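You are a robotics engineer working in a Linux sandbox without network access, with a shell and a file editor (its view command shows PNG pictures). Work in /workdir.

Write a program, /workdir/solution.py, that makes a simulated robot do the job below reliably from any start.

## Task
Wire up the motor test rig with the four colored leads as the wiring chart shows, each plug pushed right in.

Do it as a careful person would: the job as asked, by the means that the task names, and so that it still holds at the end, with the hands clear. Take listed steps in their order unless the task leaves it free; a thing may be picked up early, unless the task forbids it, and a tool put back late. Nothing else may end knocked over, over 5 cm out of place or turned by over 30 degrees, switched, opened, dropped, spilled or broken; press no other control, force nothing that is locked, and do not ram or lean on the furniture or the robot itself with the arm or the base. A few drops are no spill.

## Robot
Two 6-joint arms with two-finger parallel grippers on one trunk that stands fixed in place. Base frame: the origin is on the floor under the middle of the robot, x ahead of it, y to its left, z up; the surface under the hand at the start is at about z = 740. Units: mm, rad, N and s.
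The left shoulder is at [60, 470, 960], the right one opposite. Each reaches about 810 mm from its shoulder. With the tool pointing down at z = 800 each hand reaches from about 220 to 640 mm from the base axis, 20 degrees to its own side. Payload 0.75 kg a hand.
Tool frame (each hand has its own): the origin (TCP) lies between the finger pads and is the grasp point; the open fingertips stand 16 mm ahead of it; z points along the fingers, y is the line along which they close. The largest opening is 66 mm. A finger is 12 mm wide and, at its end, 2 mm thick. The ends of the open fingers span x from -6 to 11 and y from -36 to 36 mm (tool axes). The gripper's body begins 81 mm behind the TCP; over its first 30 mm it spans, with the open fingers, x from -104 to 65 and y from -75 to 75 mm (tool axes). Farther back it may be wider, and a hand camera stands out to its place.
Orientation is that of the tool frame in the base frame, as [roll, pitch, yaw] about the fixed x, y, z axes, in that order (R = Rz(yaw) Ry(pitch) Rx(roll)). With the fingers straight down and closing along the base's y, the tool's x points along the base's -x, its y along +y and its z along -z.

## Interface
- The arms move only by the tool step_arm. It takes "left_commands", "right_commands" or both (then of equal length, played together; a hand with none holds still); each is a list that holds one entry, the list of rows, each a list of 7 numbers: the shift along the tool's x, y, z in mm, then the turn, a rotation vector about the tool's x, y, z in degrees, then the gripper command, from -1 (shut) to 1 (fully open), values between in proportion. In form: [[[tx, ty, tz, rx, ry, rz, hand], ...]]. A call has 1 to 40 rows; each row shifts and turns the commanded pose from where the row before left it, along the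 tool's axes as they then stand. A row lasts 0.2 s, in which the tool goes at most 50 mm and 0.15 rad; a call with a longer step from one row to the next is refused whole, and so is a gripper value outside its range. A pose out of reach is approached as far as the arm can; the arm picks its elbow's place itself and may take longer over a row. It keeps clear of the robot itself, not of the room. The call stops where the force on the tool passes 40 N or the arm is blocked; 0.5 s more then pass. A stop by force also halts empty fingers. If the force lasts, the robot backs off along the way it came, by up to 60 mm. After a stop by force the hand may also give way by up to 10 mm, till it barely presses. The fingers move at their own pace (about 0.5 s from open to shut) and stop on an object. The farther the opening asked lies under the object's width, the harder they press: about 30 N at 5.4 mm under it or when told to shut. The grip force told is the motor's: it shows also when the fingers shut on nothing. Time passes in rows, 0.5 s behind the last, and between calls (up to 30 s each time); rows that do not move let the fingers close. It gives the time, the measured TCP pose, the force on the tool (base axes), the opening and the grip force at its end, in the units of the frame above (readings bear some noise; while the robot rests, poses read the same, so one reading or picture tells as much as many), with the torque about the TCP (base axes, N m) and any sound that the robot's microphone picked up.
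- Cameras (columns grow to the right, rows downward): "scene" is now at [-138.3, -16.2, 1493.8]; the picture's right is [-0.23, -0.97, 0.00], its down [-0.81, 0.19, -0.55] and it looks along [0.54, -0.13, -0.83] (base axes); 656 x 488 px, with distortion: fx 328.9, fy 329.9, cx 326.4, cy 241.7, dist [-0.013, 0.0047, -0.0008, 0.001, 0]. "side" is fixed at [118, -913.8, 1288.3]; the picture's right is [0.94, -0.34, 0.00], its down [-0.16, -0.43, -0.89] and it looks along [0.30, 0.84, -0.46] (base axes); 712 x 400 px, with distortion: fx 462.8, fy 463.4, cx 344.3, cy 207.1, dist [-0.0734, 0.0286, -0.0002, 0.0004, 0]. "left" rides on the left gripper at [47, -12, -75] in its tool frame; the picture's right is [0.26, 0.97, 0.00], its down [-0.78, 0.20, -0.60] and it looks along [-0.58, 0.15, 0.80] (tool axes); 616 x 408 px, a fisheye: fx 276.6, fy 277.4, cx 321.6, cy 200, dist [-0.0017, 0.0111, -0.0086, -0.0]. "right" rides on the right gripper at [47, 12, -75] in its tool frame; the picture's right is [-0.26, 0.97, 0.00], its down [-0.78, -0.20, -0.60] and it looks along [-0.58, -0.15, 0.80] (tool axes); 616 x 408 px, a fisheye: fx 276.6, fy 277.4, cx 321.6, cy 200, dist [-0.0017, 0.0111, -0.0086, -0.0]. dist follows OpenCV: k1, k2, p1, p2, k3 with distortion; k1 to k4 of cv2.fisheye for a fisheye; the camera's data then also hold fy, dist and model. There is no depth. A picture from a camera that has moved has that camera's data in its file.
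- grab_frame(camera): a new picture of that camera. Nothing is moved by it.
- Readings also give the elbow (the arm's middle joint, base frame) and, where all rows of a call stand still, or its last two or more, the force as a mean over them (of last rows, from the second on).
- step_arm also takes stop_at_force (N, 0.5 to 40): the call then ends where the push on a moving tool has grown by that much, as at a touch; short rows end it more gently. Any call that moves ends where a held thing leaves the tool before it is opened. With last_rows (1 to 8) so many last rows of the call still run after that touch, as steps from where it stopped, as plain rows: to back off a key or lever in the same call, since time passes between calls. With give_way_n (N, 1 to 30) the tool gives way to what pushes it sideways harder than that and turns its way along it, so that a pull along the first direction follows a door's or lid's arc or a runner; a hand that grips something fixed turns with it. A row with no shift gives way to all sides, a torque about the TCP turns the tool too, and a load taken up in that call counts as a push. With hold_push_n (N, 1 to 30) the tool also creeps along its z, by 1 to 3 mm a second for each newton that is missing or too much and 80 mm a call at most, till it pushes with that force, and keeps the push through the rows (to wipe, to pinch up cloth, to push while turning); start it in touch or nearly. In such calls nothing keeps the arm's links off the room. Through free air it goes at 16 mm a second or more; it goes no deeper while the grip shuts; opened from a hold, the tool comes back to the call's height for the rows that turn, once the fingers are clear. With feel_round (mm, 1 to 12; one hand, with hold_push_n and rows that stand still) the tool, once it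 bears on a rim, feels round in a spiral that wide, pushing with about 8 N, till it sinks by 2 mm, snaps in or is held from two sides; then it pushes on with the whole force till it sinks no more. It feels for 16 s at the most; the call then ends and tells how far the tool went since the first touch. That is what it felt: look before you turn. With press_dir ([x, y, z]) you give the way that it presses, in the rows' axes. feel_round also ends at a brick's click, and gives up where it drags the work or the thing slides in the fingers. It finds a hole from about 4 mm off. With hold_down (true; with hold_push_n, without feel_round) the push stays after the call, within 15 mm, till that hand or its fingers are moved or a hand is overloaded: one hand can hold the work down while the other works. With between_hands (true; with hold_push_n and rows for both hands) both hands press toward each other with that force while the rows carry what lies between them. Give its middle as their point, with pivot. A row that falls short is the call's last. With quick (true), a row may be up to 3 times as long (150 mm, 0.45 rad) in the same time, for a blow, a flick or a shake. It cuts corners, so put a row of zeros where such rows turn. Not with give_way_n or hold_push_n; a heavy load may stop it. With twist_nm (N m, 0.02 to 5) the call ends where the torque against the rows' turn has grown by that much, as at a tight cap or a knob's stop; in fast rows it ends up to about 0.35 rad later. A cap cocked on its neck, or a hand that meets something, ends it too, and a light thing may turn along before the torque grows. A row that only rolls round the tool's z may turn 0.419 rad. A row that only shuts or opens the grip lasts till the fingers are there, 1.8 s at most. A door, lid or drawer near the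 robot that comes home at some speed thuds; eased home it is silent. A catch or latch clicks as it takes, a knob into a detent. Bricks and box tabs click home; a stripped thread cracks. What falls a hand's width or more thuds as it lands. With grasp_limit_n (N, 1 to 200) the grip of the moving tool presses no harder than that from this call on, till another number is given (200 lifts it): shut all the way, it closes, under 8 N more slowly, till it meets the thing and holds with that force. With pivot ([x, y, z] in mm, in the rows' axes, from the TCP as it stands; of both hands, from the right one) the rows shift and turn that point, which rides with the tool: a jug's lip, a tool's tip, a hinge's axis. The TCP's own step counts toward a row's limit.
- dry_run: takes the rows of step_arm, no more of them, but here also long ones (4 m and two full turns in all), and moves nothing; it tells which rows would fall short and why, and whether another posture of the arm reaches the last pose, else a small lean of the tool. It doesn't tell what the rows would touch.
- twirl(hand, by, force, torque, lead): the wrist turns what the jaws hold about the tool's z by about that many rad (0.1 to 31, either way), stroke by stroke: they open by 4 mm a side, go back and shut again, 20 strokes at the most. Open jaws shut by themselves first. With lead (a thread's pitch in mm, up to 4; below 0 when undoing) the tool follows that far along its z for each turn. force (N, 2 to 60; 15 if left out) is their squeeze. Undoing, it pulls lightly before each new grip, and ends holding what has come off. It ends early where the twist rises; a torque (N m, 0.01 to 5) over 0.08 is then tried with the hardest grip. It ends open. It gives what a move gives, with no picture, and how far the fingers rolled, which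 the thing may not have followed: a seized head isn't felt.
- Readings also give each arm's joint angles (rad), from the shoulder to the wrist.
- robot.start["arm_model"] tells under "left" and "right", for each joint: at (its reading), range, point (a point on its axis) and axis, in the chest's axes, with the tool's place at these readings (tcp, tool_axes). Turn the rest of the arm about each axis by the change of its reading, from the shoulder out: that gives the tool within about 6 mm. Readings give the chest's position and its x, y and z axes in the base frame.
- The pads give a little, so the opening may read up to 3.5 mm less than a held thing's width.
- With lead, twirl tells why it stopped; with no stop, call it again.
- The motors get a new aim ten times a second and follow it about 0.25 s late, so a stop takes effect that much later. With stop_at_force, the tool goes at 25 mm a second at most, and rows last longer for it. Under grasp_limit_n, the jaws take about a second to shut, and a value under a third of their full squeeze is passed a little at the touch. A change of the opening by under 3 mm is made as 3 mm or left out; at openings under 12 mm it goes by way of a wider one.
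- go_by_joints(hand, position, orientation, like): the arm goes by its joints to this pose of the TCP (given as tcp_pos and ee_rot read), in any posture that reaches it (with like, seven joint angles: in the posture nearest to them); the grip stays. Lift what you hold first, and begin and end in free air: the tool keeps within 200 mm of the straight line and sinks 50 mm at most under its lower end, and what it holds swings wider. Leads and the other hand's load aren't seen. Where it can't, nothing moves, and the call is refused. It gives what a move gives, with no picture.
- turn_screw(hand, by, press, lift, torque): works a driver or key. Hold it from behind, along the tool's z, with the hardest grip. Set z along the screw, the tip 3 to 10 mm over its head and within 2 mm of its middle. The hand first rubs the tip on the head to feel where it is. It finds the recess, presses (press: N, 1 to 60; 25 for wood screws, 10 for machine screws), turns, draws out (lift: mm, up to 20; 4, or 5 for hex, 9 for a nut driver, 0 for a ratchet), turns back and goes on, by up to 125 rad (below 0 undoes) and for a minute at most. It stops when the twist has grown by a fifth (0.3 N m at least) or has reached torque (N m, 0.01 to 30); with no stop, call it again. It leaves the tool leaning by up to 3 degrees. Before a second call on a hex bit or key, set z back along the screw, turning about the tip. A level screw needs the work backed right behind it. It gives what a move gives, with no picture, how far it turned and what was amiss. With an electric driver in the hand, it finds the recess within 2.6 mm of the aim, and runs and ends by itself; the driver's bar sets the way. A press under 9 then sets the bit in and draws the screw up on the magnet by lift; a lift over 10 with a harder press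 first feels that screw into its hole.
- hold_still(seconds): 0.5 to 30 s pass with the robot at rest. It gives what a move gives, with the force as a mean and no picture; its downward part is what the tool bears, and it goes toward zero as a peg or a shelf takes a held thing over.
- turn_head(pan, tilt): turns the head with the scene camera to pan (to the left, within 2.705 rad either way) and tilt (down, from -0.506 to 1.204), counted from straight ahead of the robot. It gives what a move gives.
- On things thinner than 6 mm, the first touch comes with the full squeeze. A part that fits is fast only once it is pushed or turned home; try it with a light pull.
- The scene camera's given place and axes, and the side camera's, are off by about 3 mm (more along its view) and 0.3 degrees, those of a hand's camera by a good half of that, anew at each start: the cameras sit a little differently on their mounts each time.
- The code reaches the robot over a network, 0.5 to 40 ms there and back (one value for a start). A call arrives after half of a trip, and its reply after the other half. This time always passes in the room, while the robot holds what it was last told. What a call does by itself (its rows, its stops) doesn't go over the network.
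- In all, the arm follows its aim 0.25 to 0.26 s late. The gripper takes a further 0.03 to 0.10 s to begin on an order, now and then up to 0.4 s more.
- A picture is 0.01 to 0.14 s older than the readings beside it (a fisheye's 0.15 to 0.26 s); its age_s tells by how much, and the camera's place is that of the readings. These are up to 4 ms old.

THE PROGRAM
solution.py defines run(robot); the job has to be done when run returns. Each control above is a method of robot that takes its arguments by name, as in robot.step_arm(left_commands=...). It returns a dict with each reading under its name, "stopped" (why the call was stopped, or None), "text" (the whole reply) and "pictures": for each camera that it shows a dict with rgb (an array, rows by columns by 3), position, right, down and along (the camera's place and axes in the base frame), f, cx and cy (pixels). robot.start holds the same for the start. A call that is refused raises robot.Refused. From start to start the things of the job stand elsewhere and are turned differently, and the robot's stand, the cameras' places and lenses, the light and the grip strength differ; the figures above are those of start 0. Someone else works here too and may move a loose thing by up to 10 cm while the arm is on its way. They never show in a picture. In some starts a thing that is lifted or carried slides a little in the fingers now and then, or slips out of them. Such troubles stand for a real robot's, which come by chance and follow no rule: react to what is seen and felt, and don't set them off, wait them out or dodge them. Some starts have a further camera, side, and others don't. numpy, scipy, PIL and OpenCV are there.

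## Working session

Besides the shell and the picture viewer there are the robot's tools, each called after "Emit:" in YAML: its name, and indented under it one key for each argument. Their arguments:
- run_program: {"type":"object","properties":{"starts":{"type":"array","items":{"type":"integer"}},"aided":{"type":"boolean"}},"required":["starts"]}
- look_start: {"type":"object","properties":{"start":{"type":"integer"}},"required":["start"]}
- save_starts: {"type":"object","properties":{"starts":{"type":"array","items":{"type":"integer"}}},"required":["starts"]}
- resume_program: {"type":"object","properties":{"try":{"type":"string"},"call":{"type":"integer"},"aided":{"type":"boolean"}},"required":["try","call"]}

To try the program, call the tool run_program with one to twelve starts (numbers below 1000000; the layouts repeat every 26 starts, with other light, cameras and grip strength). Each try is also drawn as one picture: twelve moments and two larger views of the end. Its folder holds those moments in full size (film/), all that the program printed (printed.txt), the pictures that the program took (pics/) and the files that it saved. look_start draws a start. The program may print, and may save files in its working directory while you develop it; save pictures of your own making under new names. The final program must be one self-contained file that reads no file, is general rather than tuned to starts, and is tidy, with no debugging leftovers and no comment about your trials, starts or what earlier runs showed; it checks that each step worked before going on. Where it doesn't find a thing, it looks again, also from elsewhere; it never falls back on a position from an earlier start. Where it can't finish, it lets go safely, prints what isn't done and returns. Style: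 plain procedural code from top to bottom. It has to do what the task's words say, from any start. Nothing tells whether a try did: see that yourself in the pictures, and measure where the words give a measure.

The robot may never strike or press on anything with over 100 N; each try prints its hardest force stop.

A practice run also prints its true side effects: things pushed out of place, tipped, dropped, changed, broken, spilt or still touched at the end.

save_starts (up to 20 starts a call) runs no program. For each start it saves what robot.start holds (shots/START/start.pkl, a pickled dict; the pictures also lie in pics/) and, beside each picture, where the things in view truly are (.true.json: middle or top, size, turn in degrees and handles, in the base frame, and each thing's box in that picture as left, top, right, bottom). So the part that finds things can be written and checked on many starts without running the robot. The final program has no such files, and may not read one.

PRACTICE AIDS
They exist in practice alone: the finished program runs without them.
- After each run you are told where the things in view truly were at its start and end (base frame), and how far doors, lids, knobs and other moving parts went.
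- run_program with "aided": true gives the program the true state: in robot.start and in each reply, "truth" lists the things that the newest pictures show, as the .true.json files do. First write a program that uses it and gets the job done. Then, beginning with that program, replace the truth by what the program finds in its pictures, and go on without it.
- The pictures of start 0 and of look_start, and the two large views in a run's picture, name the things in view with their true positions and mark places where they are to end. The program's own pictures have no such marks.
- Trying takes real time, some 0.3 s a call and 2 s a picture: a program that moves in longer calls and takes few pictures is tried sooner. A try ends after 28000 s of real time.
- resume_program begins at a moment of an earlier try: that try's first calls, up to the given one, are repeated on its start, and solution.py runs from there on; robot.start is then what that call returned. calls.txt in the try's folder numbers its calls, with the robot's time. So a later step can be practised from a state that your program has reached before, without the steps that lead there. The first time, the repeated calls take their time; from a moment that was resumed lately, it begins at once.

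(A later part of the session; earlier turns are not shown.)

View /workdir/v/a.png

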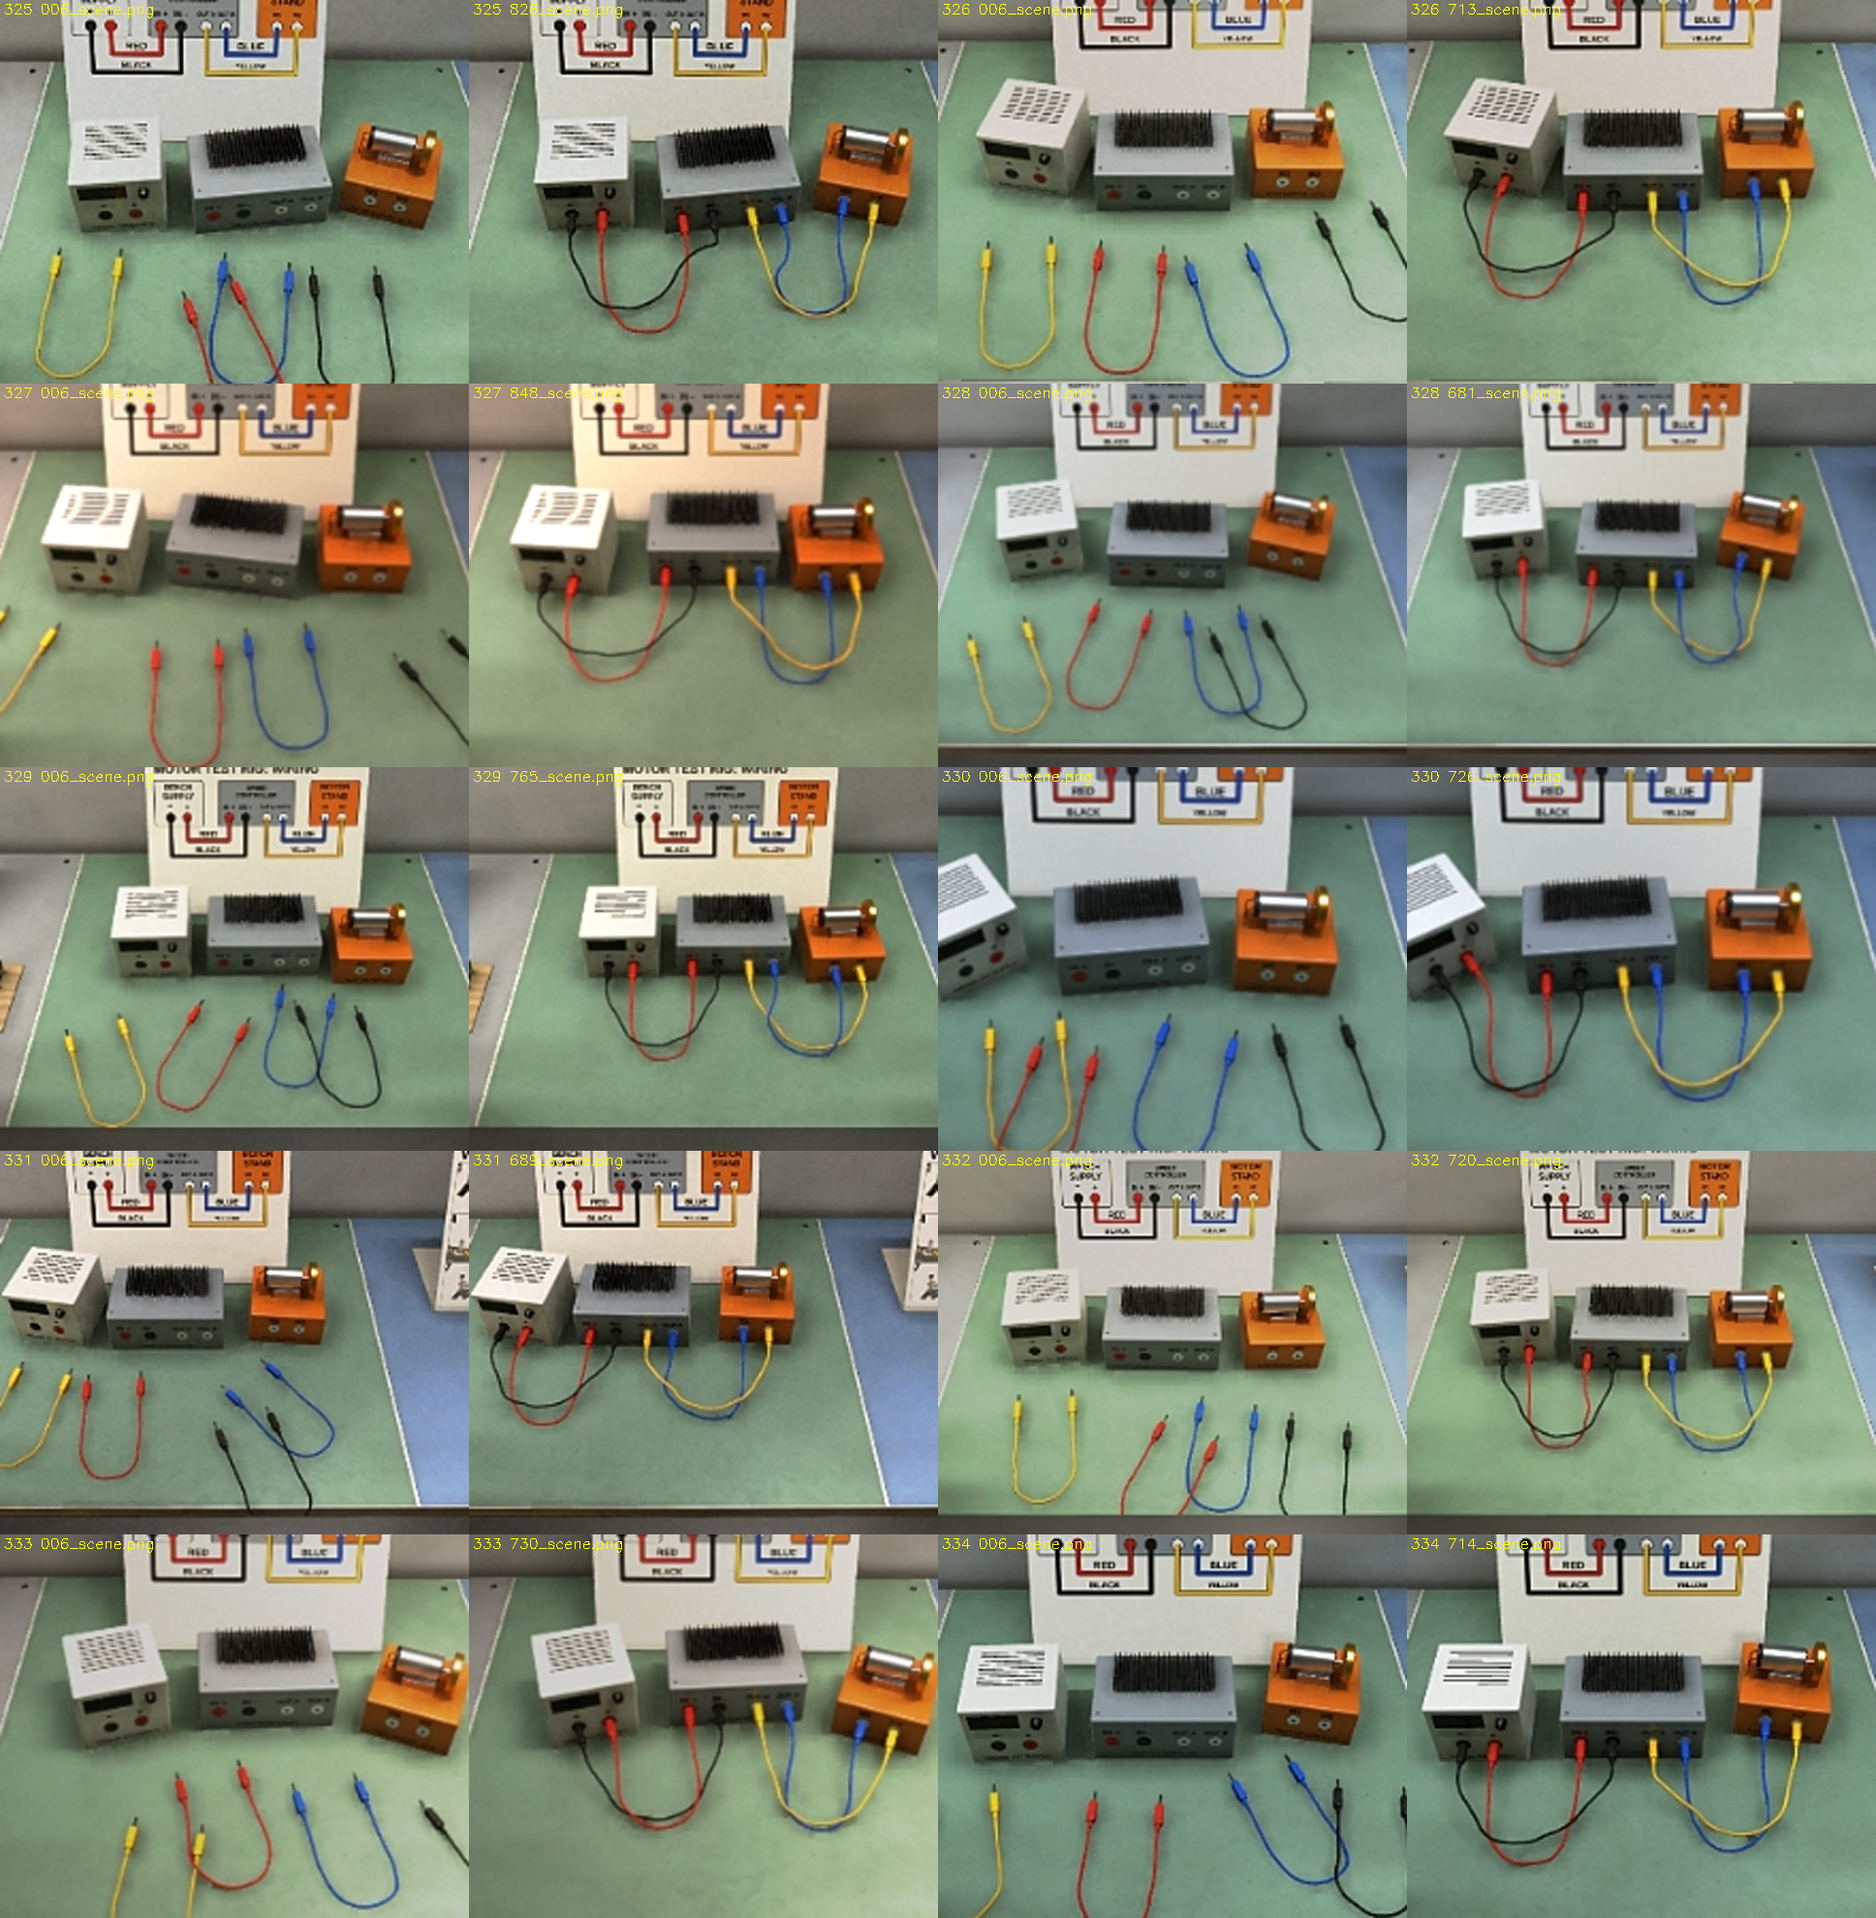

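View /workdir/runs/058_start327/film.png

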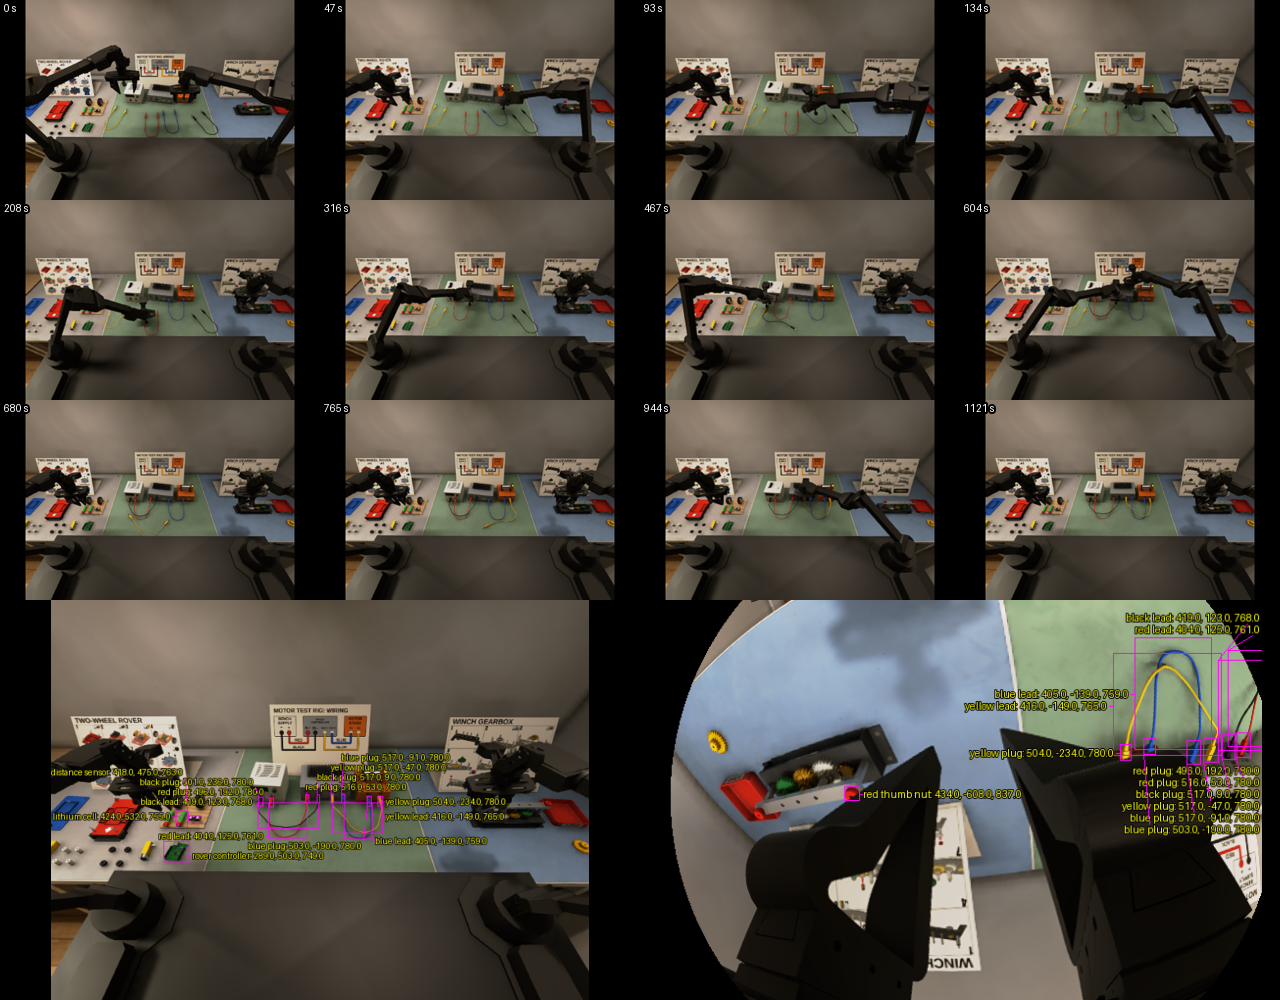

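```bash
cd /workdir && cmp solution.py solution_058.py && echo same; grep -n -i -E "trial|start [0-9]|earlier run|debug|TODO|\bopen\(|pickle|import os" solution.py; grep -n "^import\|^from" solution.py; cat runs/058_start3*/printed.txt | sort | uniq -c
```

```text
same
7:import functools
8:import itertools
9:from collections import Counter
10:from types import SimpleNamespace
12:import cv2
13:import numpy as np
14:from scipy.ndimage import gaussian_filter1d
15:from scipy.optimize import linear_sum_assignment
16:from scipy.sparse.csgraph import dijkstra
17:from scipy.spatial import cKDTree
18:from scipy.spatial.transform import Rotation
     10 All eight plugs are home.
```

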